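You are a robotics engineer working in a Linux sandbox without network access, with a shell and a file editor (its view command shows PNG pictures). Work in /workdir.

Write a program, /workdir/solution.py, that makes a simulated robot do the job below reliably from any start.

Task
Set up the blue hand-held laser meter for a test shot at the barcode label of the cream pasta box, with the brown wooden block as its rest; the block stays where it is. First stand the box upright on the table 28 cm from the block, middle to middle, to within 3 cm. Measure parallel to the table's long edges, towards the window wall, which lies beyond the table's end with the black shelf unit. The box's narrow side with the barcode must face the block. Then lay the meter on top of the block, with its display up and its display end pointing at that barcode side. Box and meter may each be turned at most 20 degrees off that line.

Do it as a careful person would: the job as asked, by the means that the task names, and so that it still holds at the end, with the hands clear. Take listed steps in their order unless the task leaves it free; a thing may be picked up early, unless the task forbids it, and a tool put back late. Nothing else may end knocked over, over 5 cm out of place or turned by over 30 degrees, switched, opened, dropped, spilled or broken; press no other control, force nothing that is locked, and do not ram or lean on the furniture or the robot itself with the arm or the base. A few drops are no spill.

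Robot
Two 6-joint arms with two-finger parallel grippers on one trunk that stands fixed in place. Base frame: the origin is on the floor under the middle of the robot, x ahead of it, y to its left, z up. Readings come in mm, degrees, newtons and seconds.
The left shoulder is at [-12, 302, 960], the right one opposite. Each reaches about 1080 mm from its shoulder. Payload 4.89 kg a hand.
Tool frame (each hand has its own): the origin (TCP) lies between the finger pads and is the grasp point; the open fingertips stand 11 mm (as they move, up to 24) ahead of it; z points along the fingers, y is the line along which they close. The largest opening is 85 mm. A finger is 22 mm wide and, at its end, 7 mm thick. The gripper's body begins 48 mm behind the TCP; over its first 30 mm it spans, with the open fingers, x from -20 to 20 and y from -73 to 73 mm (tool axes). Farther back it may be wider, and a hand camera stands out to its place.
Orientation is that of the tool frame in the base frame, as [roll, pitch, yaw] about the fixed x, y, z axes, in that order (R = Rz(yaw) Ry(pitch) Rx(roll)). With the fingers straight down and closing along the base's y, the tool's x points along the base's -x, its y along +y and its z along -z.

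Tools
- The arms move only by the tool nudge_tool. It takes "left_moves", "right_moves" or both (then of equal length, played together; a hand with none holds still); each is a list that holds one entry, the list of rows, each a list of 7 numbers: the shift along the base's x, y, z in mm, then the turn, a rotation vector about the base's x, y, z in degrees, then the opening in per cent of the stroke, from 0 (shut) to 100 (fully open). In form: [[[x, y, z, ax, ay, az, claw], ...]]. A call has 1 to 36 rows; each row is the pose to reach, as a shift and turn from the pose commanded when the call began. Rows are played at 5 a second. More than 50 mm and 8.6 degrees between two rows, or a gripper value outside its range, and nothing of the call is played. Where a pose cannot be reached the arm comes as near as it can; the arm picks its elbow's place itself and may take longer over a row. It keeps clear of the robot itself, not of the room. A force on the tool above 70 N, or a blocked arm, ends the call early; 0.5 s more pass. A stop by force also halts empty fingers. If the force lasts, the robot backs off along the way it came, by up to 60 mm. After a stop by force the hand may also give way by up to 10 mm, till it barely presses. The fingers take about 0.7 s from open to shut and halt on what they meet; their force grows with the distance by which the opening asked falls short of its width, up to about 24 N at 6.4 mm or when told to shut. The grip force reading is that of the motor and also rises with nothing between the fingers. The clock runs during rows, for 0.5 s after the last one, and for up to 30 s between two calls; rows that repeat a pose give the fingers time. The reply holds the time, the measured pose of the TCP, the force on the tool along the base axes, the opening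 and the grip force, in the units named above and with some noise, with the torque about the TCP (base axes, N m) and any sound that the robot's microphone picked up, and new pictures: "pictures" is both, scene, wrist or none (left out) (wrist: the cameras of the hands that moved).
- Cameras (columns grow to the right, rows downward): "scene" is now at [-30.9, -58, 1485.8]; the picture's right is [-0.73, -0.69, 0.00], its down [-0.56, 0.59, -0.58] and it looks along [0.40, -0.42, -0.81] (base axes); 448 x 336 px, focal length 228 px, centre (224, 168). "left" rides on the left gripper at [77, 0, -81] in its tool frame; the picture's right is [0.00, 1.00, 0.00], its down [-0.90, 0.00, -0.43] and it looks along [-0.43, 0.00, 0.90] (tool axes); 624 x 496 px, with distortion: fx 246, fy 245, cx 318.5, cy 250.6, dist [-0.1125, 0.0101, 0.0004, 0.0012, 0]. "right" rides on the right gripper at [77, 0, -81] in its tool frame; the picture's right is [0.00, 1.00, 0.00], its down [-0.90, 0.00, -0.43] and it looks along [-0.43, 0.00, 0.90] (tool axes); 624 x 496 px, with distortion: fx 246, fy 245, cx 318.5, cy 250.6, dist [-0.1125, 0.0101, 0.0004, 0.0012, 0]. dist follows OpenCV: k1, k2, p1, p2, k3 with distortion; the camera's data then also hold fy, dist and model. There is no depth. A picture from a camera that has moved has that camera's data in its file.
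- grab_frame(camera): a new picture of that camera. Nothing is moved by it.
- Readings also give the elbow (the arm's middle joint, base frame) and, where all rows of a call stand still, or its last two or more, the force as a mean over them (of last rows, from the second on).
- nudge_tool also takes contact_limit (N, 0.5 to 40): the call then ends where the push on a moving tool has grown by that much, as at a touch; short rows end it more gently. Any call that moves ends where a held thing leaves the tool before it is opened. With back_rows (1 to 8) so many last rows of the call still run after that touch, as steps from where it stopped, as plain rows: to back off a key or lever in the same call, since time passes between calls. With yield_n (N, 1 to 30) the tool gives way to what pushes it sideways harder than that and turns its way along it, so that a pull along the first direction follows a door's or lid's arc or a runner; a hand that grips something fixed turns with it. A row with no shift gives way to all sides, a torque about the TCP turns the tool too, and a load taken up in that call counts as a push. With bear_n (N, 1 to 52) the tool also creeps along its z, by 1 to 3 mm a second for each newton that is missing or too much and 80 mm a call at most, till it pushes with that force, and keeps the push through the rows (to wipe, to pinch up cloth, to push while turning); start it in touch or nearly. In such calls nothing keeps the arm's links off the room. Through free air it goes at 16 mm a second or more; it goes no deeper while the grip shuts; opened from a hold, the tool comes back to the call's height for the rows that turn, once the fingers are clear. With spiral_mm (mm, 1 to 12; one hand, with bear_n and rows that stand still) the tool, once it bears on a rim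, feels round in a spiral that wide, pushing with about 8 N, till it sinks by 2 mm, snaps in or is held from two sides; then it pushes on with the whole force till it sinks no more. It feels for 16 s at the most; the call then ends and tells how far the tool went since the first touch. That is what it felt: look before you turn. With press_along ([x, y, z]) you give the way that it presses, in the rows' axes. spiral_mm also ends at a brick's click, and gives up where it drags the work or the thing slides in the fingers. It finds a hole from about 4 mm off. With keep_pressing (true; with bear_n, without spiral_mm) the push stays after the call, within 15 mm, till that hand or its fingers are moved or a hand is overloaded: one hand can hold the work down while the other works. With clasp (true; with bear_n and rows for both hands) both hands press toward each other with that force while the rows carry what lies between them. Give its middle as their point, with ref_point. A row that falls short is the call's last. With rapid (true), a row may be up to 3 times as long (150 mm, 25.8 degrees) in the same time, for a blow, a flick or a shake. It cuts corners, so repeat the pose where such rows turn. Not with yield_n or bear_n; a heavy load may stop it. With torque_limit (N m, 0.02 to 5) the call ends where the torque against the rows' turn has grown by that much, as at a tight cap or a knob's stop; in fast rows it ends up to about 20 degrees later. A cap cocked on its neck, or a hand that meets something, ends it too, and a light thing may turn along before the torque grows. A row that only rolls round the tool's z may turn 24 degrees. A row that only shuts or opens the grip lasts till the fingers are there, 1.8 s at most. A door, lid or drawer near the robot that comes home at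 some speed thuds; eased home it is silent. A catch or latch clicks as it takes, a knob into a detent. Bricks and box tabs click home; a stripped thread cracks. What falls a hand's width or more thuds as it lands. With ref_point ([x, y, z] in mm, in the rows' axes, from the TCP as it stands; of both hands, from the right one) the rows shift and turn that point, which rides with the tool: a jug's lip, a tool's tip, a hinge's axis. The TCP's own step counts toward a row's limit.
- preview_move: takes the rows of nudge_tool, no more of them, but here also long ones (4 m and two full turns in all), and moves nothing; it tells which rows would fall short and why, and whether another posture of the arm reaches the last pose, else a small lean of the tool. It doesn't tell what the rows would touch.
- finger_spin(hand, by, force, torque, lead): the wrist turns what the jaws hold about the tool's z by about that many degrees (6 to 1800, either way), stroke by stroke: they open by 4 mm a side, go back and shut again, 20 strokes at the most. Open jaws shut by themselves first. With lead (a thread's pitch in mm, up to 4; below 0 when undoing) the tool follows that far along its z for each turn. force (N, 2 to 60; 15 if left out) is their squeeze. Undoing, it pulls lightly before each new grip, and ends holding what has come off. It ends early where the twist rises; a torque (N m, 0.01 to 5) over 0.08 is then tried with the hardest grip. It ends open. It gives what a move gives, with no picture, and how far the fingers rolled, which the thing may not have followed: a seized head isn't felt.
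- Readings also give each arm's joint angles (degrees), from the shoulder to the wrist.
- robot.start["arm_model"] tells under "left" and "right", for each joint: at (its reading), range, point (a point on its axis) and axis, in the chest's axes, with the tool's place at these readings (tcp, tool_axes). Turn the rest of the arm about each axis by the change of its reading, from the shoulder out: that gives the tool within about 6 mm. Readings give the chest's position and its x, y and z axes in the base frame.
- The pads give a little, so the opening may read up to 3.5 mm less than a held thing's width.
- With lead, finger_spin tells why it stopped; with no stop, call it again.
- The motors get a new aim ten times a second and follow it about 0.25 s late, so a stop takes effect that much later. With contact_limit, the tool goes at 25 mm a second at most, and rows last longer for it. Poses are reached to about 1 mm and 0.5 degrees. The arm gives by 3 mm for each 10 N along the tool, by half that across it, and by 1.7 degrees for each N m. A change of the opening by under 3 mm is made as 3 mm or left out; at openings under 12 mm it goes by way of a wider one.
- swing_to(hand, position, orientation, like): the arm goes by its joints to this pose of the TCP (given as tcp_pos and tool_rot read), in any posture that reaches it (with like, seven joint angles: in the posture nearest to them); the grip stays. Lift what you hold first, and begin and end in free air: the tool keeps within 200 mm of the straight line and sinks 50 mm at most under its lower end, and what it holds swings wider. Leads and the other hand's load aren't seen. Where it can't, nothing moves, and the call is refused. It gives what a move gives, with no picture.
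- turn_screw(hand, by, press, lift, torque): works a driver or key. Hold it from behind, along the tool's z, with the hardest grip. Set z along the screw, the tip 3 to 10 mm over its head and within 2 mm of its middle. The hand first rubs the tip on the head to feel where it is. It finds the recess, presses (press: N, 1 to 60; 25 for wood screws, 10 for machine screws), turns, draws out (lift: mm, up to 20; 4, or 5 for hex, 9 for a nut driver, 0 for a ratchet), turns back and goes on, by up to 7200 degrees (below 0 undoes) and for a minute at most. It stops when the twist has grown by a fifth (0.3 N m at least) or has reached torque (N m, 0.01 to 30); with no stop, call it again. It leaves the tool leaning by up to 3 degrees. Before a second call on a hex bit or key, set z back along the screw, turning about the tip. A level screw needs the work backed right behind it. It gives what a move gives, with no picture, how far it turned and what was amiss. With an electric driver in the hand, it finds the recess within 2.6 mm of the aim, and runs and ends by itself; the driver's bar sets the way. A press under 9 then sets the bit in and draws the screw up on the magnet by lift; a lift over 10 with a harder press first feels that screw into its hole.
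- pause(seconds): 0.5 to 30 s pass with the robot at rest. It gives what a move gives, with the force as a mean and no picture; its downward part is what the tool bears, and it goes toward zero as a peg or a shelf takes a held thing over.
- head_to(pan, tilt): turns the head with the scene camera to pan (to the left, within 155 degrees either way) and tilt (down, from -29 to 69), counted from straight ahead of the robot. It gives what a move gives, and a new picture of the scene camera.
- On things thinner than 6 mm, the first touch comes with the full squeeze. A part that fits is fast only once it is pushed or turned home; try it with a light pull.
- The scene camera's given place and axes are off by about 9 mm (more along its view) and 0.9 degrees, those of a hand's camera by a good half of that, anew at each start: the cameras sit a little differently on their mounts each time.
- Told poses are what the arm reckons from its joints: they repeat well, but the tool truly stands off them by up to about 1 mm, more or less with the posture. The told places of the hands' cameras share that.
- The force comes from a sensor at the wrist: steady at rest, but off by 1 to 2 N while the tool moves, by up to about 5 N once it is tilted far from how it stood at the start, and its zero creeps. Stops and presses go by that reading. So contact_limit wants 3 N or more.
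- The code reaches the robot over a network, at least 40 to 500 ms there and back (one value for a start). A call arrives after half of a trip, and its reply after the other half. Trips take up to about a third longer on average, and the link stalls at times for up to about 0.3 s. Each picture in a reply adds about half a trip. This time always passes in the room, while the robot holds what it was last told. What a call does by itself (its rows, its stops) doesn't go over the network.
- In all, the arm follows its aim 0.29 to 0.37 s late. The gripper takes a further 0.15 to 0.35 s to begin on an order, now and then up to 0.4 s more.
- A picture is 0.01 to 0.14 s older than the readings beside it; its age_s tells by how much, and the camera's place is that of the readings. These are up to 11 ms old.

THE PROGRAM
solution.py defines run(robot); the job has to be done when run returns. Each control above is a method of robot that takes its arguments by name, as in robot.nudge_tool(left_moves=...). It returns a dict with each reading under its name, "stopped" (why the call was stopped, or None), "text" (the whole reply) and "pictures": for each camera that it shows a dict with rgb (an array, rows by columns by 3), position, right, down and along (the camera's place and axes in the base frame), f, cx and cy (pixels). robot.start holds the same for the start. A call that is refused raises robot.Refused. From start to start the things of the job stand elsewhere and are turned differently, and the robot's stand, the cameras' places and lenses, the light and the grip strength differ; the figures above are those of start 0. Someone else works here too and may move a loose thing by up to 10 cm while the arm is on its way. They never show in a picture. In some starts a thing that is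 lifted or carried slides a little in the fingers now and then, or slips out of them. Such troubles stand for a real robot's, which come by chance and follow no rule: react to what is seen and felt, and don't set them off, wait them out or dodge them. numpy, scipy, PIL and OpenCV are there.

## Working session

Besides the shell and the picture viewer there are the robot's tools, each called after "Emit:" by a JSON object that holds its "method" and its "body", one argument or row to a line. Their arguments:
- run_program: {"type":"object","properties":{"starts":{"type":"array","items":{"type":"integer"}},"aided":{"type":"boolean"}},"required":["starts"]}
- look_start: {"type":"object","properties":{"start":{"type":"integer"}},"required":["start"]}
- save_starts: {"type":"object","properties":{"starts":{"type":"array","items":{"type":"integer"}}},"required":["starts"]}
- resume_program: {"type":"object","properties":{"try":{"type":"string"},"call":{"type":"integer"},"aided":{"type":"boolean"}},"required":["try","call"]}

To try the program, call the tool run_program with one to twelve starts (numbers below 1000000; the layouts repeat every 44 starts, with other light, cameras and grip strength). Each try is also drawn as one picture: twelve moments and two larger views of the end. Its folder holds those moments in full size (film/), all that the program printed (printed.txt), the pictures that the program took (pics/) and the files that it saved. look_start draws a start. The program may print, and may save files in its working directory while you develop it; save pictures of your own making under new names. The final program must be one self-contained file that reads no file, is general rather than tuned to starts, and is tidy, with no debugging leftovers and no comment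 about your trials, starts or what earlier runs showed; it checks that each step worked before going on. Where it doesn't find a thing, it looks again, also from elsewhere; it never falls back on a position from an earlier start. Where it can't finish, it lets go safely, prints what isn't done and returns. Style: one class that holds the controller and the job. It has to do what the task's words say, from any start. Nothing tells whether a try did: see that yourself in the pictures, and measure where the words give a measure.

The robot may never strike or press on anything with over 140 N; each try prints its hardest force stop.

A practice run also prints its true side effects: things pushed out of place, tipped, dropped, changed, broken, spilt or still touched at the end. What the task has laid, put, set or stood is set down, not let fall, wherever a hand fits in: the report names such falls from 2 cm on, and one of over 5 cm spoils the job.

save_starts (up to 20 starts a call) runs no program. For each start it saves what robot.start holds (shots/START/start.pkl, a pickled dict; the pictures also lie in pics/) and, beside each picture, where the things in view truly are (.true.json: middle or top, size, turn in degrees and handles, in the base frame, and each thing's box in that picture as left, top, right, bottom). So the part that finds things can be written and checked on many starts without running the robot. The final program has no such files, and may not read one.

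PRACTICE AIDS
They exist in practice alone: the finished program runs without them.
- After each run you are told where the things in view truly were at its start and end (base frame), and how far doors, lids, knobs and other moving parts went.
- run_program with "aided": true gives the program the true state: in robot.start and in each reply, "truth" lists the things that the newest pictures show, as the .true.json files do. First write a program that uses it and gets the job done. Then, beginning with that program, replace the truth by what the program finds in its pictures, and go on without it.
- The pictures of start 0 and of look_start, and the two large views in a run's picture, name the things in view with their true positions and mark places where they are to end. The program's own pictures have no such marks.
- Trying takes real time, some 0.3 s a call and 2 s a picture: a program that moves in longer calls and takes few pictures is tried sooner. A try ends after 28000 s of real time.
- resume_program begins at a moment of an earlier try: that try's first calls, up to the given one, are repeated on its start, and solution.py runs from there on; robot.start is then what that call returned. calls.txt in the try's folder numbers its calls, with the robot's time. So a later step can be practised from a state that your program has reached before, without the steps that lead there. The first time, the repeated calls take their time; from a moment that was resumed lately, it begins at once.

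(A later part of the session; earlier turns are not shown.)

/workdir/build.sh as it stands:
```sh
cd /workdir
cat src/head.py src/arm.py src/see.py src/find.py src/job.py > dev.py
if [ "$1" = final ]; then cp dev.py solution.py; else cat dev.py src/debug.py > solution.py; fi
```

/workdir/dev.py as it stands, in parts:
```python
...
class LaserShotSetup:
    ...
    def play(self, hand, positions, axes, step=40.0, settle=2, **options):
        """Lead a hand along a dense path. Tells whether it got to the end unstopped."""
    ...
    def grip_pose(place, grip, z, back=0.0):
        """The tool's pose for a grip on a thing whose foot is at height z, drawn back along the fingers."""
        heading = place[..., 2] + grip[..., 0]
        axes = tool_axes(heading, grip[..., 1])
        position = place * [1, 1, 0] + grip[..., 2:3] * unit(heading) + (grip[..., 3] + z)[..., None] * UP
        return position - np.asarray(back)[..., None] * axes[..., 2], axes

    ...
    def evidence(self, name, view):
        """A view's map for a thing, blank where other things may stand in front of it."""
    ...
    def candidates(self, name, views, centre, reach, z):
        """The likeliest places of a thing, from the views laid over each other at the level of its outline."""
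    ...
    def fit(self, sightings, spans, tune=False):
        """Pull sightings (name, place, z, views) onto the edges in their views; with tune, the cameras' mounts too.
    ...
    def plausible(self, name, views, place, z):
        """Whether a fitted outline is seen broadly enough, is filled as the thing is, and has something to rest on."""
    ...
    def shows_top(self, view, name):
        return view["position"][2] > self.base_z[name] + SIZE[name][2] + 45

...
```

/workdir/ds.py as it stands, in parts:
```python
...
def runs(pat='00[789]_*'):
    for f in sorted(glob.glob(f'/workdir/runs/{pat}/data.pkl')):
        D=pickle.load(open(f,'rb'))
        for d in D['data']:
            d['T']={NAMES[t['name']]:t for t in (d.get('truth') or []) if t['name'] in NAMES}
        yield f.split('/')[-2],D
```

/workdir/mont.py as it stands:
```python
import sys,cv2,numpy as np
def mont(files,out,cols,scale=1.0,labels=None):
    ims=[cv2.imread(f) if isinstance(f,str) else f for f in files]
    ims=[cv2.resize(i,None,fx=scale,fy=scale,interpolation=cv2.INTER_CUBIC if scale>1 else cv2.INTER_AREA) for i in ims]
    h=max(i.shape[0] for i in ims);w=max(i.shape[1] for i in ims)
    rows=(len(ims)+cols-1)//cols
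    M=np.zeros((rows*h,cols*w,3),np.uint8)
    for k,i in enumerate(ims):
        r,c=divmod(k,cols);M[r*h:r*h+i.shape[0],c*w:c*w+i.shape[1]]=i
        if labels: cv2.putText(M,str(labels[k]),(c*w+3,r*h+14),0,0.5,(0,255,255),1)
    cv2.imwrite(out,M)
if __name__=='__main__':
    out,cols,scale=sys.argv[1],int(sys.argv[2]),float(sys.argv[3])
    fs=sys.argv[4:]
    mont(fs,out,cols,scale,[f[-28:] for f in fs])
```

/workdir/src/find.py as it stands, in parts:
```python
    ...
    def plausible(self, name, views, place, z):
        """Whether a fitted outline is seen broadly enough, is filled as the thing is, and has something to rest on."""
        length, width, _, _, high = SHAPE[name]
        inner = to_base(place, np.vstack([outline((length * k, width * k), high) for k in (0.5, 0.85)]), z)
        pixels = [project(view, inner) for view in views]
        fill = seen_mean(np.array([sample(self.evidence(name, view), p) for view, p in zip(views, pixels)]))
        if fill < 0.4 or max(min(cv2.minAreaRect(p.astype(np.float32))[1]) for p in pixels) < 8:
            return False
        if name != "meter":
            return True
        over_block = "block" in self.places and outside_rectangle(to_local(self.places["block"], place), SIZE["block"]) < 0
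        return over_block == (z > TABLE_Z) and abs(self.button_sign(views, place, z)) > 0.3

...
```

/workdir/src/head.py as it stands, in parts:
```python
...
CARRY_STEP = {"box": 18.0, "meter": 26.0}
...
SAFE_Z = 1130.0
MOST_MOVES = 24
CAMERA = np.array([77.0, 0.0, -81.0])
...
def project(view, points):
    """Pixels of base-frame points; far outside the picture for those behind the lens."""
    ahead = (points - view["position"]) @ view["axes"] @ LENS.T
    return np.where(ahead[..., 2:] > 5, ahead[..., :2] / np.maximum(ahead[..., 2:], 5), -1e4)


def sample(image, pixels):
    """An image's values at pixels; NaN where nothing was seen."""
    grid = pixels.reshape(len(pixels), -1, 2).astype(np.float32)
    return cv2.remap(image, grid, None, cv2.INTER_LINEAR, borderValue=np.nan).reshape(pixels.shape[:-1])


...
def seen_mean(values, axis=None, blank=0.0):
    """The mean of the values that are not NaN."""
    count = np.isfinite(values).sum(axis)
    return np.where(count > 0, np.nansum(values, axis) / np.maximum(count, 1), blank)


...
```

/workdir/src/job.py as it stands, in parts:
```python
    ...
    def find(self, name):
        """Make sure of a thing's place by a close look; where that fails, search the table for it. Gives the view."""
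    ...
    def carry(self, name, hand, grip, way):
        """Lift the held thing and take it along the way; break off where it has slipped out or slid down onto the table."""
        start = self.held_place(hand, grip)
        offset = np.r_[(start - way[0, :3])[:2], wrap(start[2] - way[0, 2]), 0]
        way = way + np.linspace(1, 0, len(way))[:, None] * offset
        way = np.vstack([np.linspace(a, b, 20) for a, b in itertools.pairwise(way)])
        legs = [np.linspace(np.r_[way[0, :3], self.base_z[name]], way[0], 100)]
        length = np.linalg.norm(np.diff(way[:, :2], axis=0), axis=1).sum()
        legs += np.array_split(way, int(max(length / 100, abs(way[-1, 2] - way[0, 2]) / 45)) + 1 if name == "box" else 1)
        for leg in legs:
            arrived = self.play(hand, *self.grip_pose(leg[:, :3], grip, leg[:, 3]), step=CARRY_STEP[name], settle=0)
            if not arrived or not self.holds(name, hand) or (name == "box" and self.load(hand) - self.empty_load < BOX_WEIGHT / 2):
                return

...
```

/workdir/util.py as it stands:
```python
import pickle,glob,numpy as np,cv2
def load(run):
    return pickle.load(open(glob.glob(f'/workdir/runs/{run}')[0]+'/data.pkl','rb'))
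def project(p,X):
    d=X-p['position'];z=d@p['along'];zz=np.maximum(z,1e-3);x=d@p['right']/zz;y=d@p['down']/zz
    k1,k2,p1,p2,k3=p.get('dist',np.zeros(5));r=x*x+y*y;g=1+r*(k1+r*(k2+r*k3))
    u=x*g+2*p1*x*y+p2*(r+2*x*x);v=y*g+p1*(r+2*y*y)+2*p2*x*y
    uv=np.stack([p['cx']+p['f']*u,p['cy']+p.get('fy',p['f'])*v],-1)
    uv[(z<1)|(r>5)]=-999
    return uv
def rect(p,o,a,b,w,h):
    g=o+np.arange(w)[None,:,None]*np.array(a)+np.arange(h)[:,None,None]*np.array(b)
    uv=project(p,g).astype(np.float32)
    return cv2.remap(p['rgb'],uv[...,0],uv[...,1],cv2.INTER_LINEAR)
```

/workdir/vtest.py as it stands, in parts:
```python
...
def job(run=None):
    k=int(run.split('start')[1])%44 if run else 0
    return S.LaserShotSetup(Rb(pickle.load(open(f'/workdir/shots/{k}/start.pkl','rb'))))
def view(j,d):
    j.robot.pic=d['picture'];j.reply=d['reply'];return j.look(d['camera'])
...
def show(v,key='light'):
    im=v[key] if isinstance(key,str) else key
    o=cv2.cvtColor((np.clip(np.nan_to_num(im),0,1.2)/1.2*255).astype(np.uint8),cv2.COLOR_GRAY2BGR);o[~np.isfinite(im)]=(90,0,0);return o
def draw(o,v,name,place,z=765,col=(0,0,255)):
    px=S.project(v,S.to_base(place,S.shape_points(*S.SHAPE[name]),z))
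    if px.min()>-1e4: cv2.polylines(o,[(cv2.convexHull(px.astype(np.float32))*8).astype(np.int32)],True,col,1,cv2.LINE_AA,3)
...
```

```bash
cd /workdir && cut -c1-230 runs/013_start0/log.txt
```

```text
   1.5 play left -> True  [558.9, -39.7, 1129.9] F[0.1, 0.0, -0.4] o85.1 [0.0s]
   3.1 play right -> True  [167.9, -807.9, 1130.1] F[0.1, -0.2, -0.2] o85.1 [0.0s]
   6.5 play left -> True  [396.0, 242.1, 1229.9] F[-0.4, 1.0, -0.1] o85.1 [0.0s]
   6.5 travel left -> True  [0.0s]
  11.7 play right -> True  [395.5, -241.8, 1229.9] F[0.3, -1.1, 0.3] o85.1 [0.0s]
  11.7 travel right -> True  [0.0s]
  15.4 play left -> True  [630.9, 234.4, 1199.8] F[-0.1, 0.6, 0.0] o85.1 [0.0s]
  15.4 travel left -> True  [0.0s]
  18.4 play right -> True  [630.6, -234.3, 1199.7] F[-0.6, -0.4, 0.1] o85.1 [0.0s]
  18.4 travel right -> True  [0.0s]
  18.4 true_cameras -> None ({'left': [-0.7, -1.7, 2.5, 0.4, -0.1, 0.1], 'right': [-3.3, 3.4, -5.1, 0.1, -0.2, -0.0]}, {}, None) [0.2s]
  18.4 find_table -> True [737.9, -709.0, 89.7] [0.3s]
  24.0 play left -> True  [666.2, 290.6, 1229.9] F[-1.5, 2.0, -1.9] o85.1 [0.0s]
  24.0 travel left -> True  [0.0s]
  28.9 play right -> True  [680.1, -420.0, 1230.1] F[-1.0, -0.1, -0.7] o85.1 [0.0s]
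  28.9 travel right -> True  [0.0s]
  28.9 contrast_towards -> 0.77  [0.0s]
  28.9 contrast_towards -> 2.56  [0.0s]
  28.9 locate box -> True #5 [349.0, -1493.9, 83.6] 765.0 [0.5s]
  28.9 locate meter -> True #5 [395.3, -576.0, 277.1] 765.0 [0.3s]
  28.9 locate block -> True #5 [600.8, -293.1, 90.0] 765.0 [0.4s]
  28.9 true_cameras -> None ({'left': [-0.5, -1.6, 3.5, 0.0, -0.4, 0.4], 'right': [-4.2, 3.4, -5.6, 0.0, 0.2, -0.2]}, {'box': [352.7, -1474.6, 89.2], 'meter': [397.7, -576.0, 277.7], 'block': [601.5, -291.7, 90.0]}, [741.2, -706.2
  28.9 viewpoint box -> ['right', [-77.6, 45.0, 44.7, 35.3, -7.7, 10.7], [356.8, -1179.7, 1144.8]]  [0.0s]
  38.1 play right -> True  [355.1, -1290.0, 1124.7] F[-0.5, -0.1, -0.3] o85.1 [0.0s]
  38.1 travel right -> True  [0.0s]
  38.1 locate box -> False #6 [352.7, -1474.6, 89.2] 765.0 [0.1s]
  38.1 viewpoint box -> ['right', [-93.5, 42.1, 38.0, 28.1, 23.5, -36.7], [166.3, -1246.1, 1144.8]]  [0.0s]
  41.9 play right -> True  [235.7, -1330.6, 1124.0] F[0.3, -1.4, 0.1] o85.1 [0.0s]
  41.9 travel right -> True  [0.0s]
  41.9 locate box -> False #7 [352.7, -1474.6, 89.2] 765.0 [0.1s]
  41.9 viewpoint box -> ['right', [-77.6, 45.0, 44.7, 35.3, -7.7, 10.7], [356.8, -1179.7, 1144.8]]  [0.0s]
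  45.8 play right -> True  [355.0, -1289.6, 1125.1] F[-0.9, -0.3, -0.3] o85.1 [0.0s]
  45.8 travel right -> True  [0.0s]
  45.8 locate box -> False #8 [352.7, -1474.6, 89.2] 765.0 [0.1s]
  51.9 play right -> True  [494.8, -536.9, 1230.1] F[0.2, -0.5, 0.5] o85.1 [0.0s]
  51.9 travel right -> True  [0.0s]
  51.9 locate box -> True #9 [304.8, -888.6, 21.4] 765.0 [0.3s]
  51.9 viewpoint box -> ['right', [-44.3, 69.4, 70.7, -16.6, -32.4, 119.1], [579.4, -781.0, 1144.8]]  [0.0s]
  58.5 play right -> True  [477.0, -820.7, 1124.7] F[-1.6, 1.0, -1.4] o85.1 [0.0s]
  58.5 travel right -> True  [0.0s]
  58.5 locate box -> True #10 [302.9, -887.6, 19.8] 765.0 [0.1s]
  58.5 read_side -> [19.78, True, False] (0.0, 0.19, 0.01) [0.0s]
  58.5 viewpoint meter -> ['right', [-55.4, 108.5, 121.7, -2.1, 4.5, 64.5], [412.6, -550.3, 1116.7]]  [0.0s]
  62.3 play right -> True  [378.2, -611.2, 1028.8] F[-0.5, -0.2, 0.6] o85.1 [0.0s]
  62.3 travel right -> True  [0.0s]
  62.3 locate meter -> True #11 [396.7, -573.7, 277.7] 765.0 [0.1s]
  62.3 viewpoint block -> ['right', [-3.5, 75.6, 88.7, -4.5, 2.2, 26.4], [575.8, -276.9, 1121.2]]  [0.0s]
  67.1 play right -> True  [635.8, -311.3, 1034.2] F[-0.6, 0.2, 0.0] o85.1 [0.0s]
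  67.1 travel right -> True  [0.0s]
  67.1 locate block -> True #12 [601.8, -292.1, 90.0] 765.0 [0.1s]
  67.1 plan box -> {'hand': 'right', 'grip': [180.0, 0.0, 0.0, 161.0, 85.0, 0.0], 'end': [601.6, -572.1, 90.0], 'end_z': 765.0, 'cost': 0.65, 'choice': [1, 1]}  [0.1s]
  72.9 play right -> True  [302.4, -887.8, 1041.9] F[-0.1, 0.4, 0.3] o85.1 [0.0s]
  72.9 travel right -> True  [0.0s]
  72.9 locate box -> True #13 [305.5, -888.3, 200.2] 765.0 [0.1s]
  72.9 stays box right -> True  [0.1s]
  75.2 play right -> True  [305.9, -888.0, 991.7] F[-0.2, 0.0, 0.2] o85.1 [0.0s]
  75.2 locate box -> True #14 [305.9, -888.2, 200.4] 765.0 [0.1s]
  75.2 stays box right -> True  [0.1s]
  79.4 play right -> True  [305.8, -888.5, 926.4] F[-0.3, 0.2, 0.3] o85.1 [0.0s]
  79.4 between_fingers box right -> True  [0.1s]
  79.4 approach box -> True  [0.3s]
  82.3 set_claw right -> None  [306.0, -889.0, 926.7] F[0.0, -0.7, 3.2] o55.1 [0.0s]
  82.3 take box right -> True  [0.0s]
  83.9 play right -> True  [306.0, -888.5, 943.0] F[-0.4, 0.0, -5.5] o55.1 [0.0s]
  86.7 play right -> False  [391.6, -852.6, 951.4] F[-3.4, -4.0, 9.8] o50.5 [0.0s]
  90.0 set_claw right -> None  [391.9, -852.6, 951.6] F[-0.5, -0.3, 0.1] o85.1 [0.0s]
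  92.2 play right -> False  [391.7, -850.3, 984.6] F[-0.3, 0.2, 0.1] o85.1 [0.0s]
  92.2 locate box -> True #16 [337.0, -855.3, -180.5] 765.0 [0.1s]
  92.2 plan box -> {'hand': 'right', 'grip': [180.0, 0.0, 0.0, 161.0, 85.0, 0.0], 'end': [601.6, -572.1, 90.0], 'end_z': 765.0, 'cost': 0.49, 'choice': [1, 1]}  [0.1s]
  94.6 play right -> True  [337.1, -855.9, 1042.0] F[-0.4, 0.0, 0.2] o85.1 [0.0s]
  94.6 travel right -> True  [0.0s]
  94.6 locate box -> True #17 [336.4, -855.1, -180.8] 765.0 [0.1s]
  94.6 stays box right -> True  [0.1s]
  97.0 play right -> True  [336.5, -854.2, 992.9] F[-0.1, 0.0, 0.4] o85.1 [0.0s]
  97.0 locate box -> True #18 [336.8, -855.1, -180.5] 765.0 [0.1s]
  97.0 stays box right -> True  [0.1s]
 101.2 play right -> True  [336.8, -855.5, 925.1] F[-0.1, -0.1, 0.8] o85.1 [0.0s]
 101.2 between_fingers box right -> True  [0.0s]
 101.2 approach box -> True  [0.3s]
 104.0 set_claw right -> None  [336.8, -856.0, 925.4] F[0.0, -0.7, 0.4] o55.1 [0.0s]
 104.0 take box right -> True  [0.0s]
 105.6 play right -> True  [336.7, -855.8, 944.3] F[-0.4, 0.3, -4.8] o55.1 [0.0s]
 108.0 play right -> True  [417.3, -824.4, 943.4] F[-0.4, 0.0, -5.4] o55.1 [0.0s]
 110.5 play right -> True  [470.2, -770.1, 948.1] F[-1.4, -3.8, 3.0] o55.1 [0.0s]
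 113.3 set_claw right -> None  [470.2, -770.1, 948.1] F[-0.4, 0.2, 0.4] o85.1 [0.0s]
 115.4 play right -> True  [471.5, -769.0, 988.0] F[-0.6, 0.1, 0.1] o85.1 [0.0s]
 115.4 locate box -> True #20 [453.3, -776.5, -215.1] 765.0 [0.1s]
 115.4 plan box -> {'hand': 'right', 'grip': [180.0, 0.0, 0.0, 161.0, 85.0, 0.0], 'end': [601.6, -572.1, 90.0], 'end_z': 765.0, 'cost': 0.23, 'choice': [1, 1]}  [0.1s]
 117.9 play right -> True  [453.0, -775.5, 1042.5] F[-0.1, -0.1, 0.3] o85.1 [0.0s]
 117.9 travel right -> True  [0.0s]
 117.9 locate box -> True #21 [452.7, -776.5, -215.3] 765.0 [0.1s]
 117.9 stays box right -> True  [0.1s]
 120.3 play right -> True  [453.0, -777.0, 991.6] F[0.0, -0.1, 0.6] o85.1 [0.0s]
 120.3 locate box -> True #22 [453.1, -776.7, -215.2] 765.0 [0.1s]
 120.3 stays box right -> True  [0.1s]
 124.5 play right -> True  [452.7, -776.7, 926.1] F[-0.3, 0.3, 0.6] o85.1 [0.0s]
 124.5 between_fingers box right -> True  [0.0s]
 124.5 approach box -> True  [0.3s]
 127.4 set_claw right -> None  [452.5, -777.0, 926.3] F[-0.4, -0.5, 0.3] o55.1 [0.0s]
 127.4 take box right -> True  [0.0s]
 129.0 play right -> True  [452.4, -777.0, 943.1] F[-0.2, -0.1, -5.4] o55.1 [0.0s]
 131.4 play right -> True  [503.1, -709.1, 944.9] F[-0.7, -0.1, -5.1] o55.1 [0.0s]
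 133.8 play right -> True  [551.6, -639.3, 943.7] F[-0.5, -0.2, -5.2] o55.1 [0.0s]
 136.2 play right -> True  [601.8, -572.2, 943.4] F[-0.4, 0.0, -5.0] o55.1 [0.0s]
 138.4 play right -> False stopped in row 7 (right hand): the force on the tool changed by as much as was asked; the commanded  [602.0, -573.0, 926.3] F[-0.1, -0.3, -4.9] o55.1 [0.0s]
 140.8 set_claw right -> None  [602.0, -573.0, 926.3] F[0.2, -0.1, 0.3] o84.8 [0.0s]
 143.2 play right -> True  [601.7, -572.7, 992.1] F[-0.3, 0.0, -0.1] o84.8 [0.0s]
 143.2 locate box -> True #24 [601.7, -572.9, -270.0] 765.0 [0.1s]
 143.2 viewpoint box -> ['right', [-1.1, 81.5, 97.8, 0.8, -36.0, 88.7], [601.6, -328.3, 1096.2]]  [0.0s]
 146.4 play right -> True  [601.9, -438.1, 1076.1] F[-0.5, -0.4, -0.4] o84.8 [0.0s]
 146.4 travel right -> True  [0.0s]
 146.4 locate box -> True #25 [601.9, -574.3, -270.6] 765.0 [0.1s]
 146.4 read_side -> [-270.56, True, True] (0.01, 0.23, 0.14) [0.0s]
 146.4 viewpoint meter -> ['right', [-52.1, 104.1, 118.2, -4.0, 3.1, 37.8], [396.7, -544.0, 1116.7]]  [0.0s]
 150.0 play right -> True  [396.8, -613.6, 1029.3] F[-0.3, 0.0, 0.3] o84.8 [0.0s]
 150.0 travel right -> True  [0.0s]
 150.0 locate meter -> True #26 [396.5, -574.3, 277.8] 765.0 [0.1s]
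 150.0 viewpoint block -> ['right', [-3.6, 75.5, 88.7, -4.5, 2.2, 26.4], [576.1, -277.3, 1121.2]]  [0.0s]
 154.1 play right -> True  [636.3, -311.9, 1033.3] F[-0.7, 0.0, 0.3] o84.8 [0.0s]
 154.1 travel right -> True  [0.0s]
 154.1 locate block -> True #27 [601.8, -292.0, 90.0] 765.0 [0.1s]
 154.1 plan meter -> {'hand': 'right', 'grip': [0.0, -12.0, 0.0, 28.0, 85.0, 0.6], 'end': [601.8, -292.0, -89.8], 'end_z': 800.0, 'cost': 1.29, 'choice': [1, 4]}  [0.0s]
 158.7 play right -> True  [399.5, -600.9, 916.1] F[0.0, 0.3, 0.3] o84.8 [0.0s]
 158.7 travel right -> True  [0.0s]
 158.7 locate meter -> True #28 [396.8, -574.6, 277.7] 765.0 [0.0s]
 158.7 stays meter right -> True  [0.1s]
 161.2 play right -> True  [398.1, -581.7, 828.4] F[0.1, 0.1, 0.4] o84.8 [0.0s]
 161.2 locate meter -> True #29 [396.8, -575.3, 277.8] 765.0 [0.0s]
 161.2 stays meter right -> True  [0.1s]
 164.2 play right -> True  [396.9, -575.3, 792.4] F[-0.3, 0.4, 0.1] o84.8 [0.0s]
 164.2 between_fingers meter right -> True  [0.1s]
 164.2 approach meter -> True  [0.3s]
 167.0 set_claw right -> None  [396.5, -574.8, 792.5] F[-0.3, 0.3, 0.3] o47.9 [0.0s]
 167.0 take meter right -> True  [0.0s]
 168.0 play right -> True  [396.8, -575.3, 817.2] F[-0.4, 0.1, -1.3] o47.9 [0.0s]
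 172.0 play right -> True  [601.8, -291.4, 851.4] F[-0.6, -0.2, -0.7] o47.9 [0.0s]
 174.4 play right -> False stopped in row 8 (right hand): the force on the tool changed by as much as was asked; the commanded  [601.9, -291.8, 827.4] F[-0.1, 0.1, 0.5] o47.9 [0.0s]
 177.0 set_claw right -> None  [601.9, -291.8, 827.4] F[-0.3, 0.0, 0.3] o85.1 [0.0s]
 179.0 play right -> True  [601.9, -299.2, 862.8] F[-0.2, 0.1, 0.1] o85.1 [0.0s]
 179.0 locate meter -> True #31 [600.9, -291.8, -89.5] 800.0 [0.1s]
 179.0 viewpoint box -> ['right', [-1.2, 81.1, 97.3, 0.5, -36.0, 89.2], [604.4, -329.7, 1096.2]]  [0.0s]
 182.6 play right -> True  [602.9, -438.9, 1076.2] F[-0.8, -0.1, -0.4] o85.1 [0.0s]
 182.6 travel right -> True  [0.0s]
 182.6 locate box -> True #32 [601.8, -574.0, -270.2] 765.0 [0.1s]
 182.6 read_side -> [-270.18, True, True] (0.01, 0.24, 0.13) [0.0s]
 182.6 viewpoint meter -> ['right', [-5.9, 79.9, 89.9, -2.9, 4.0, 54.0], [586.1, -266.1, 1151.7]]  [0.0s]
 186.2 play right -> True  [620.9, -327.0, 1064.5] F[-0.8, 0.1, 0.0] o85.1 [0.0s]
 186.2 travel right -> True  [0.0s]
 186.2 locate meter -> True #33 [600.7, -291.4, -89.5] 800.0 [0.1s]
 186.2 viewpoint block -> ['right', [-6.0, 78.9, 93.2, -2.9, 4.0, 53.9], [587.0, -266.4, 1121.2]]  [0.0s]
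 188.1 play right -> True  [622.1, -326.7, 1033.4] F[-0.2, 0.2, 0.3] o85.1 [0.0s]
 188.1 travel right -> True  [0.0s]
 188.1 locate block -> True #34 [601.8, -291.6, 90.1] 765.0 [0.1s]
Done: the box stands in line with the block, and the meter lies on the block, aimed at the barcode.
 192.5 play right -> True  [417.1, -290.2, 1229.9] F[0.4, -0.3, 0.4] o85.1 [0.0s]
 192.5 travel right -> True  [0.0s]
```

View /workdir/runs/013_start0/film.png

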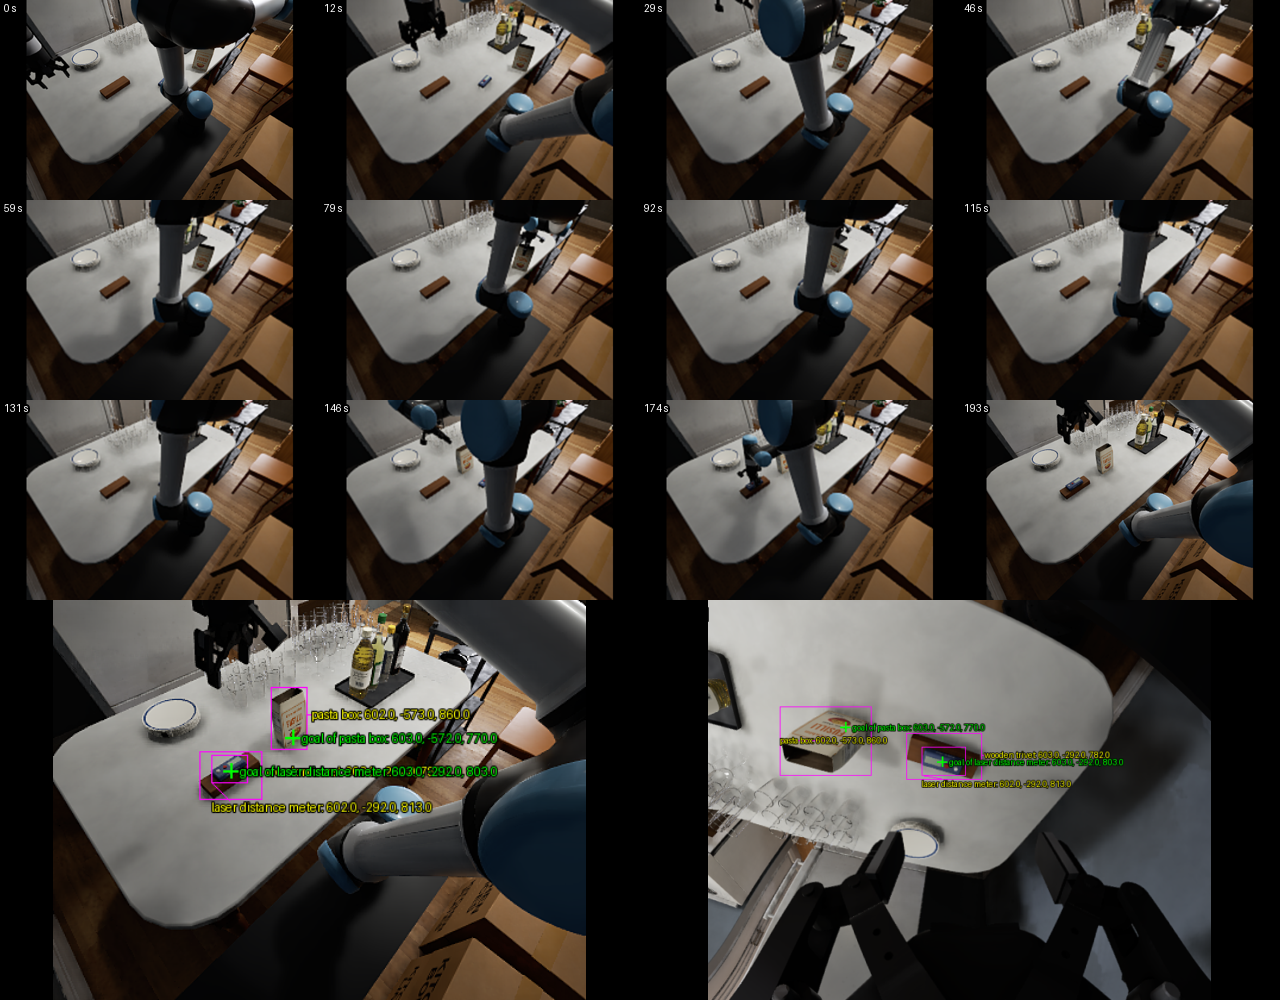

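```bash
cd /workdir && cat vtest.py sheet.py ds.py | head -120
```

```text
import sys,time,pickle,numpy as np,cv2,importlib
from ds import *
import dev as S
class Rb:
    def __init__(s,start): s.start=start
    def grab_frame(s,camera): return {'pictures':{camera:s.pic}}
START=pickle.load(open('/workdir/shots/0/start.pkl','rb'))
def job(run=None):
    k=int(run.split('start')[1])%44 if run else 0
    return S.LaserShotSetup(Rb(pickle.load(open(f'/workdir/shots/{k}/start.pkl','rb'))))
def view(j,d):
    j.robot.pic=d['picture'];j.reply=d['reply'];return j.look(d['camera'])
def tp(t): return np.array([*t.get('centre',t.get('top'))[:2],t['yaw']])
def err(p,t,per=180): e=p-t;e[2]=S.wrap(e[2],per);return e
def show(v,key='light'):
    im=v[key] if isinstance(key,str) else key
    o=cv2.cvtColor((np.clip(np.nan_to_num(im),0,1.2)/1.2*255).astype(np.uint8),cv2.COLOR_GRAY2BGR);o[~np.isfinite(im)]=(90,0,0);return o
def draw(o,v,name,place,z=765,col=(0,0,255)):
    px=S.project(v,S.to_base(place,S.shape_points(*S.SHAPE[name]),z))
    if px.min()>-1e4: cv2.polylines(o,[(cv2.convexHull(px.astype(np.float32))*8).astype(np.int32)],True,col,1,cv2.LINE_AA,3)
def calibrated(r,D):
    j=job(r);ds=[d for d in D['data'] if d['camera']!='scene' and d['tag'].startswith(('survey','ends'))]
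    vs=[view(j,d) for d in ds];T={}
    for d in ds: T.update(d['T'])
    P={n:tp(T[n]) for n in T};P['table'][:2]+=(S.unit(P['table'][2])*15+S.unit(P['table'][2]+90)*10)[:2]
    j.table=P['table'][:3];j.places={n:P[n][:3] for n in S.SIZE}
    import os
    f=f'/workdir/v/cal_{r}.pkl'
    if os.path.exists(f): j.mount=pickle.load(open(f,'rb'));return j
    fingers=[('finger',np.array([0,s*S.FINGER_Y,0]),0.,[v['grip'] for v in vs]) for s in(1,-1)]
    j.fit(fingers,(30,16,8),True)
    for v in vs: j.aim(v)
    j.fit([(n,P[n],765.,vs) for n in P]+fingers,(10,5,3),True)
    pickle.dump(j.mount,open(f,'wb'))
    return j
import sys,cv2
from util import *
from mont import mont
run=sys.argv[1];out=sys.argv[2];cols=int(sys.argv[3]);sc=float(sys.argv[4]);sel=sys.argv[5:]
D=load(run)['data']
D=[(i,d) for i,d in enumerate(D) if not sel or any(d['tag'].startswith(s) for s in sel)]
mont([d['picture']['rgb'][...,::-1].copy() for i,d in D],out,cols,sc,[f"{i} {d['tag']} {d['camera']}" for i,d in D])
import pickle,glob,numpy as np,os
NAMES={"pasta box":"box","laser distance meter":"meter","wooden trivet":"block","dining table":"table"}
def runs(pat='00[789]_*'):
    for f in sorted(glob.glob(f'/workdir/runs/{pat}/data.pkl')):
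        D=pickle.load(open(f,'rb'))
        for d in D['data']:
            d['T']={NAMES[t['name']]:t for t in (d.get('truth') or []) if t['name'] in NAMES}
        yield f.split('/')[-2],D
```

```bash
cd /workdir && cat > replay.py <<'E'
"""helpers for runs made by the new program"""
from vtest import *
import glob
def load(run):
    run=glob.glob(f'/workdir/runs/{run}*')[0].split('/')[-1]
    return next(runs(run))
def state(run,i,post=False):
    r,D=load(run);j=job(r);d=D['data'][i]
    j.mount=dict(d['mount']);j.places={k:v.copy() for k,v in d['places'].items()};j.base_z=dict(d['base_z']);j.table=d['table'] if d['table'] is not None else D['table']
    return j,D['data']
def pics(run,idx,out,cols=3,sc=0.7):
    from mont import mont
    r,D=load(run)
    mont([D['data'][i]['picture']['rgb'][...,::-1].copy() for i in idx],out,cols,sc,[f"{i} {D['data'][i]['camera']}" for i in idx])
if __name__=='__main__':
    pics(sys.argv[1],[int(a) for a in sys.argv[2].split(',')],'/workdir/v/p.png',int(sys.argv[3]) if len(sys.argv)>3 else 3,float(sys.argv[4]) if len(sys.argv)>4 else 0.7)
E
cat > t11.py <<'E'
from replay import *
j,data=state('013',5)
vs=[view(j,d) for d in data[:6]]
for g in j.candidates('box',[v for v in vs if j.shows_top(v,'box')],j.table,850,765.):
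    p,sh,seen=j.fit([('box',g,765.,vs)],(16,8,4,3))[0]
    print(g,p.round(1),sh,seen,j.plausible('box',vs,p,765.),[round(np.linalg.norm(v['position'][:2]-p[:2])) for v in vs])
ims=[]
for v in vs:
    o=show(v);draw(o,v,'box',np.array([349,-1494,83.6]));draw(o,v,'box',np.array([306,-889,20]),col=(0,255,0));ims.append(o)
from mont import mont
mont(ims,'v/p.png',3,0.55,list('012345'))
E
python3 t11.py
```

```text
[ 307.90598217 -884.04263838   30.        ] [ 305.3 -879.7   19.2] 0.7219935212302587 1.0 True [1120, 635, 1140, 689, 1119, 685]
[  657.90598217 -1544.04263838    90.        ] [  573.1 -2116.1   154.9] 0.5010725670295689 1.0 False [2372, 1892, 2349, 1879, 2297, 1815]
[  572.90598217 -1034.04263838    60.        ] [  575.4 -1052.8    22.4] 0.49186694108593443 1.2583333333333333 True [1322, 854, 1286, 816, 1235, 756]
[  342.90598217 -1524.04263838    80.        ] [  349.  -1493.9    83.6] 0.8059970492354674 1.0 True [1735, 1251, 1739, 1273, 1703, 1234]
```

View /workdir/v/p.png

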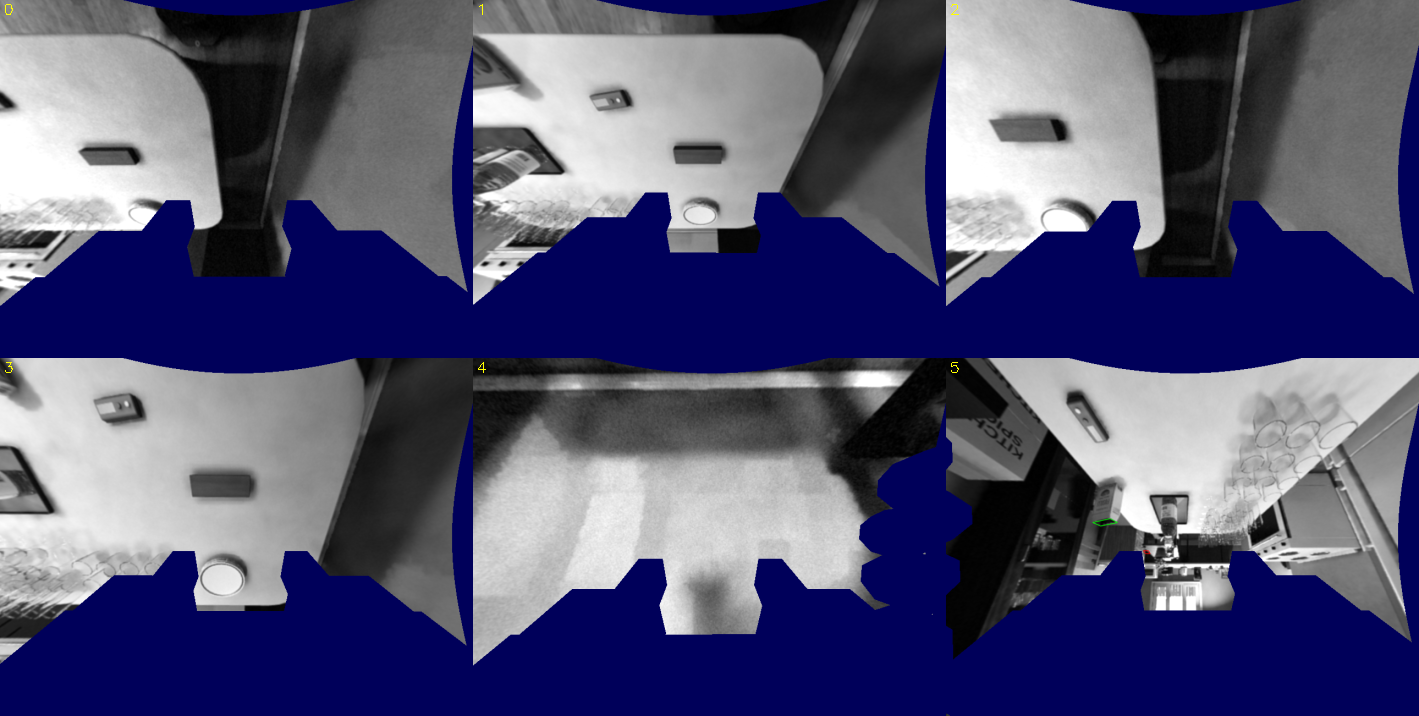

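```bash
cd /workdir && python3 - <<'E'
import re
p='src/find.py';s=open(p).read()
old=s[s.index("        pixels = [project(view, inner) for view in views]"):s.index("        if name != \"meter\":\n            return True")]
new='''        pixels = [project(view, inner) for view in views]
        fills = np.array([sample(self.evidence(name, view), p) for view, p in zip(views, pixels)])
        breadths = [min(cv2.minAreaRect(p.astype(np.float32))[1]) for p, fill in zip(pixels, fills) if np.isfinite(fill).mean() > 0.3]
        if seen_mean(fills) < 0.4 or max(breadths, default=0) < 8:
            return False
'''
s=s.replace(old,new);open(p,'w').write(s)
p='src/job.py';s=open(p).read()
s=s.replace('''            arrived = self.play(hand, *self.grip_pose(leg[:, :3], grip, leg[:, 3]), step=CARRY_STEP[name], settle=0)
''','''            options = {"contact_limit": 3.5} if name == "box" and leg is not legs[0] else {}
            arrived = self.play(hand, *self.grip_pose(leg[:, :3], grip, leg[:, 3]), step=CARRY_STEP[name], settle=0, **options)
''')
open(p,'w').write(s)
p='src/head.py';s=open(p).read()
s=s.replace("MOST_MOVES = 24","MOST_MOVES = 40");open(p,'w').write(s)
E
sh build.sh; python3 t11.py
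```

```text
[ 307.90598217 -884.04263838   30.        ] [ 305.3 -879.7   19.2] 0.7219935212302587 1.0 True [1120, 635, 1140, 689, 1119, 685]
[  657.90598217 -1544.04263838    90.        ] [  573.1 -2116.1   154.9] 0.5010725670295689 1.0 False [2372, 1892, 2349, 1879, 2297, 1815]
[  572.90598217 -1034.04263838    60.        ] [  575.4 -1052.8    22.4] 0.49186694108593443 1.2583333333333333 False [1322, 854, 1286, 816, 1235, 756]
[  342.90598217 -1524.04263838    80.        ] [  349.  -1493.9    83.6] 0.8059970492354674 1.0 False [1735, 1251, 1739, 1273, 1703, 1234]
```

Emit:
{"method": "run_program", "body": {
  "starts": [0,11,33,13],
  "aided": true
}}

```text
start 0: the program ran to its end; ended at 236 s after 119 calls; force stops 0; side effects: none; picture: runs/014_start0/film.png
truly, at the start (base frame, mm): pasta box middle [306.0, -889.0, 860.0], turned -160.0 degrees; dining table top [750.0, -720.0, 765.0], turned 90.0 degrees; laser distance meter middle [398.0, -575.0, 778.0], turned -82.0 degrees; wooden trivet middle [603.0, -292.0, 782.0], turned 90.0 degrees; distance meter measure button middle [396.0, -563.0, 794.0], slid to -0.0 (shut 0.0, open 3.0)
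truly, at the end (base frame, mm): pasta box middle [601.0, -571.0, 860.0], turned 90.0 degrees; laser distance meter middle [602.0, -291.0, 813.0], turned -90.0 degrees; wooden trivet middle [603.0, -292.0, 782.0], turned 90.0 degrees
truly, parts that move: distance meter measure button slides from 0 (shut) to 3 (open) mm: -0 at the start, -0 to -0 on the way, -0 at the end; distance meter clear button slides from 0 (shut) to 3 (open) mm: -0 at the start, -0 to -0 on the way, -0 at the end
['Done: the box stands in line with the block, and the meter lies on the block, aimed at the barcode.'] t 235.5 plans 5 pics 45

start 11: the program ran to its end; ended at 236 s after 101 calls; force stops 0; side effects: none; picture: runs/014_start11/film.png
truly, at the start (base frame, mm): pasta box middle [605.0, 8.0, 860.0], turned -115.0 degrees; dining table top [1075.0, -14.0, 765.0], turned 135.0 degrees; laser distance meter middle [308.0, 258.0, 778.0], turned -156.0 degrees; wooden trivet middle [732.0, 308.0, 782.0], turned 135.0 degrees; distance meter clear button middle [342.0, 274.0, 794.0], slid to -0.0 (shut 0.0, open 3.0); distance meter measure button middle [319.0, 263.0, 794.0], slid to -0.0 (shut 0.0, open 3.0)
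truly, at the end (base frame, mm): pasta box middle [929.0, 107.0, 860.0], turned 135.0 degrees; dining table top [1075.0, -14.0, 765.0], turned 135.0 degrees; laser distance meter middle [731.0, 306.0, 813.0], turned -45.0 degrees; wooden trivet middle [732.0, 308.0, 782.0], turned 135.0 degrees
truly, parts that move: distance meter clear button slides from 0 (shut) to 3 (open) mm: -0 at the start, -0 to -0 on the way, -0 at the end; distance meter measure button slides from 0 (shut) to 3 (open) mm: -0 at the start, -0 to -0 on the way, -0 at the end
['Done: the box stands in line with the block, and the meter lies on the block, aimed at the barcode.'] t 236.1 plans 5 pics 35

start 33: the program ran to its end; ended at 219 s after 119 calls; force stops 0; side effects: none; picture: runs/014_start33/film.png
truly, at the start (base frame, mm): pasta box middle [760.0, -206.0, 860.0], turned -115.0 degrees; dining table top [1075.0, -14.0, 765.0], turned 135.0 degrees; laser distance meter middle [542.0, -62.0, 778.0], turned -162.0 degrees; wooden trivet middle [776.0, 223.0, 782.0], turned 135.0 degrees; distance meter measure button middle [553.0, -58.0, 794.0], slid to -0.0 (shut 0.0, open 3.0); distance meter clear button middle [578.0, -50.0, 794.0], slid to -0.0 (shut 0.0, open 3.0)
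truly, at the end (base frame, mm): pasta box middle [965.0, 29.0, 860.0], turned 135.0 degrees; dining table top [1075.0, -14.0, 765.0], turned 135.0 degrees; laser distance meter middle [773.0, 224.0, 813.0], turned -45.0 degrees; wooden trivet middle [776.0, 223.0, 782.0], turned 135.0 degrees
truly, parts that move: distance meter measure button slides from 0 (shut) to 3 (open) mm: -0 at the start, -0 to -0 on the way, -0 at the end; distance meter clear button slides from 0 (shut) to 3 (open) mm: -0 at the start, -0 to -0 on the way, -0 at the end
['Not done: standing the box and laying the meter, because the block is out of reach.'] t 219.3 plans 6 pics 44

start 13: the program ran to its end; ended at 178 s after 77 calls; force stops 0; side effects: none; picture: runs/014_start13/film.png
truly, at the start (base frame, mm): pasta box middle [406.0, -131.0, 860.0], turned -160.0 degrees; dining table top [700.0, -220.0, 765.0], turned 90.0 degrees; laser distance meter middle [343.0, 289.0, 778.0], turned -170.0 degrees; wooden trivet middle [534.0, -18.0, 782.0], turned 90.0 degrees; lid middle [550.0, -486.0, 1036.0], turned 101.0 degrees; vegetable oil bottle middle [550.0, -486.0, 905.0], turned 101.0 degrees; wine glass middle [788.0, -467.0, 852.0], turned 93.0 degrees; distance meter clear button middle [380.0, 296.0, 794.0], slid to -0.0 (shut 0.0, open 3.0); lid middle [550.0, -574.0, 1060.0], turned 109.0 degrees; distance meter measure button middle [355.0, 291.0, 794.0], slid to -0.0 (shut 0.0, open 3.0); tumbler middle [855.0, -340.0, 813.0], turned 96.0 degrees; tumbler middle [861.0, -249.0, 813.0], turned 96.0 degrees; elderflower bottle middle [550.0, -574.0, 918.0], turned 109.0 degrees; tumbler middle [858.0, -156.0, 813.0], turned 92.0 degrees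; wine glass middle [872.0, -467.0, 852.0], turned 94.0 degrees; wine glass middle [788.0, -549.0, 852.0], turned 92.0 degrees
truly, at the end (base frame, mm): pasta box middle [533.0, -298.0, 860.0], turned 90.0 degrees; dining table top [700.0, -220.0, 765.0], turned 90.0 degrees; laser distance meter middle [534.0, -18.0, 813.0], turned -90.0 degrees; wooden trivet middle [534.0, -18.0, 782.0], turned 90.0 degrees; lid middle [550.0, -486.0, 1036.0], turned 101.0 degrees; lid middle [550.0, -574.0, 1060.0], turned 109.0 degrees; vegetable oil bottle middle [550.0, -486.0, 905.0], turned 101.0 degrees
truly, parts that move: distance meter clear button slides from 0 (shut) to 3 (open) mm: -0 at the start, -0 to -0 on the way, -0 at the end; distance meter measure button slides from 0 (shut) to 3 (open) mm: -0 at the start, -0 to -0 on the way, -0 at the end
['Done: the box stands in line with the block, and the meter lies on the block, aimed at the barcode.'] t 178.4 plans 2 pics 27
```

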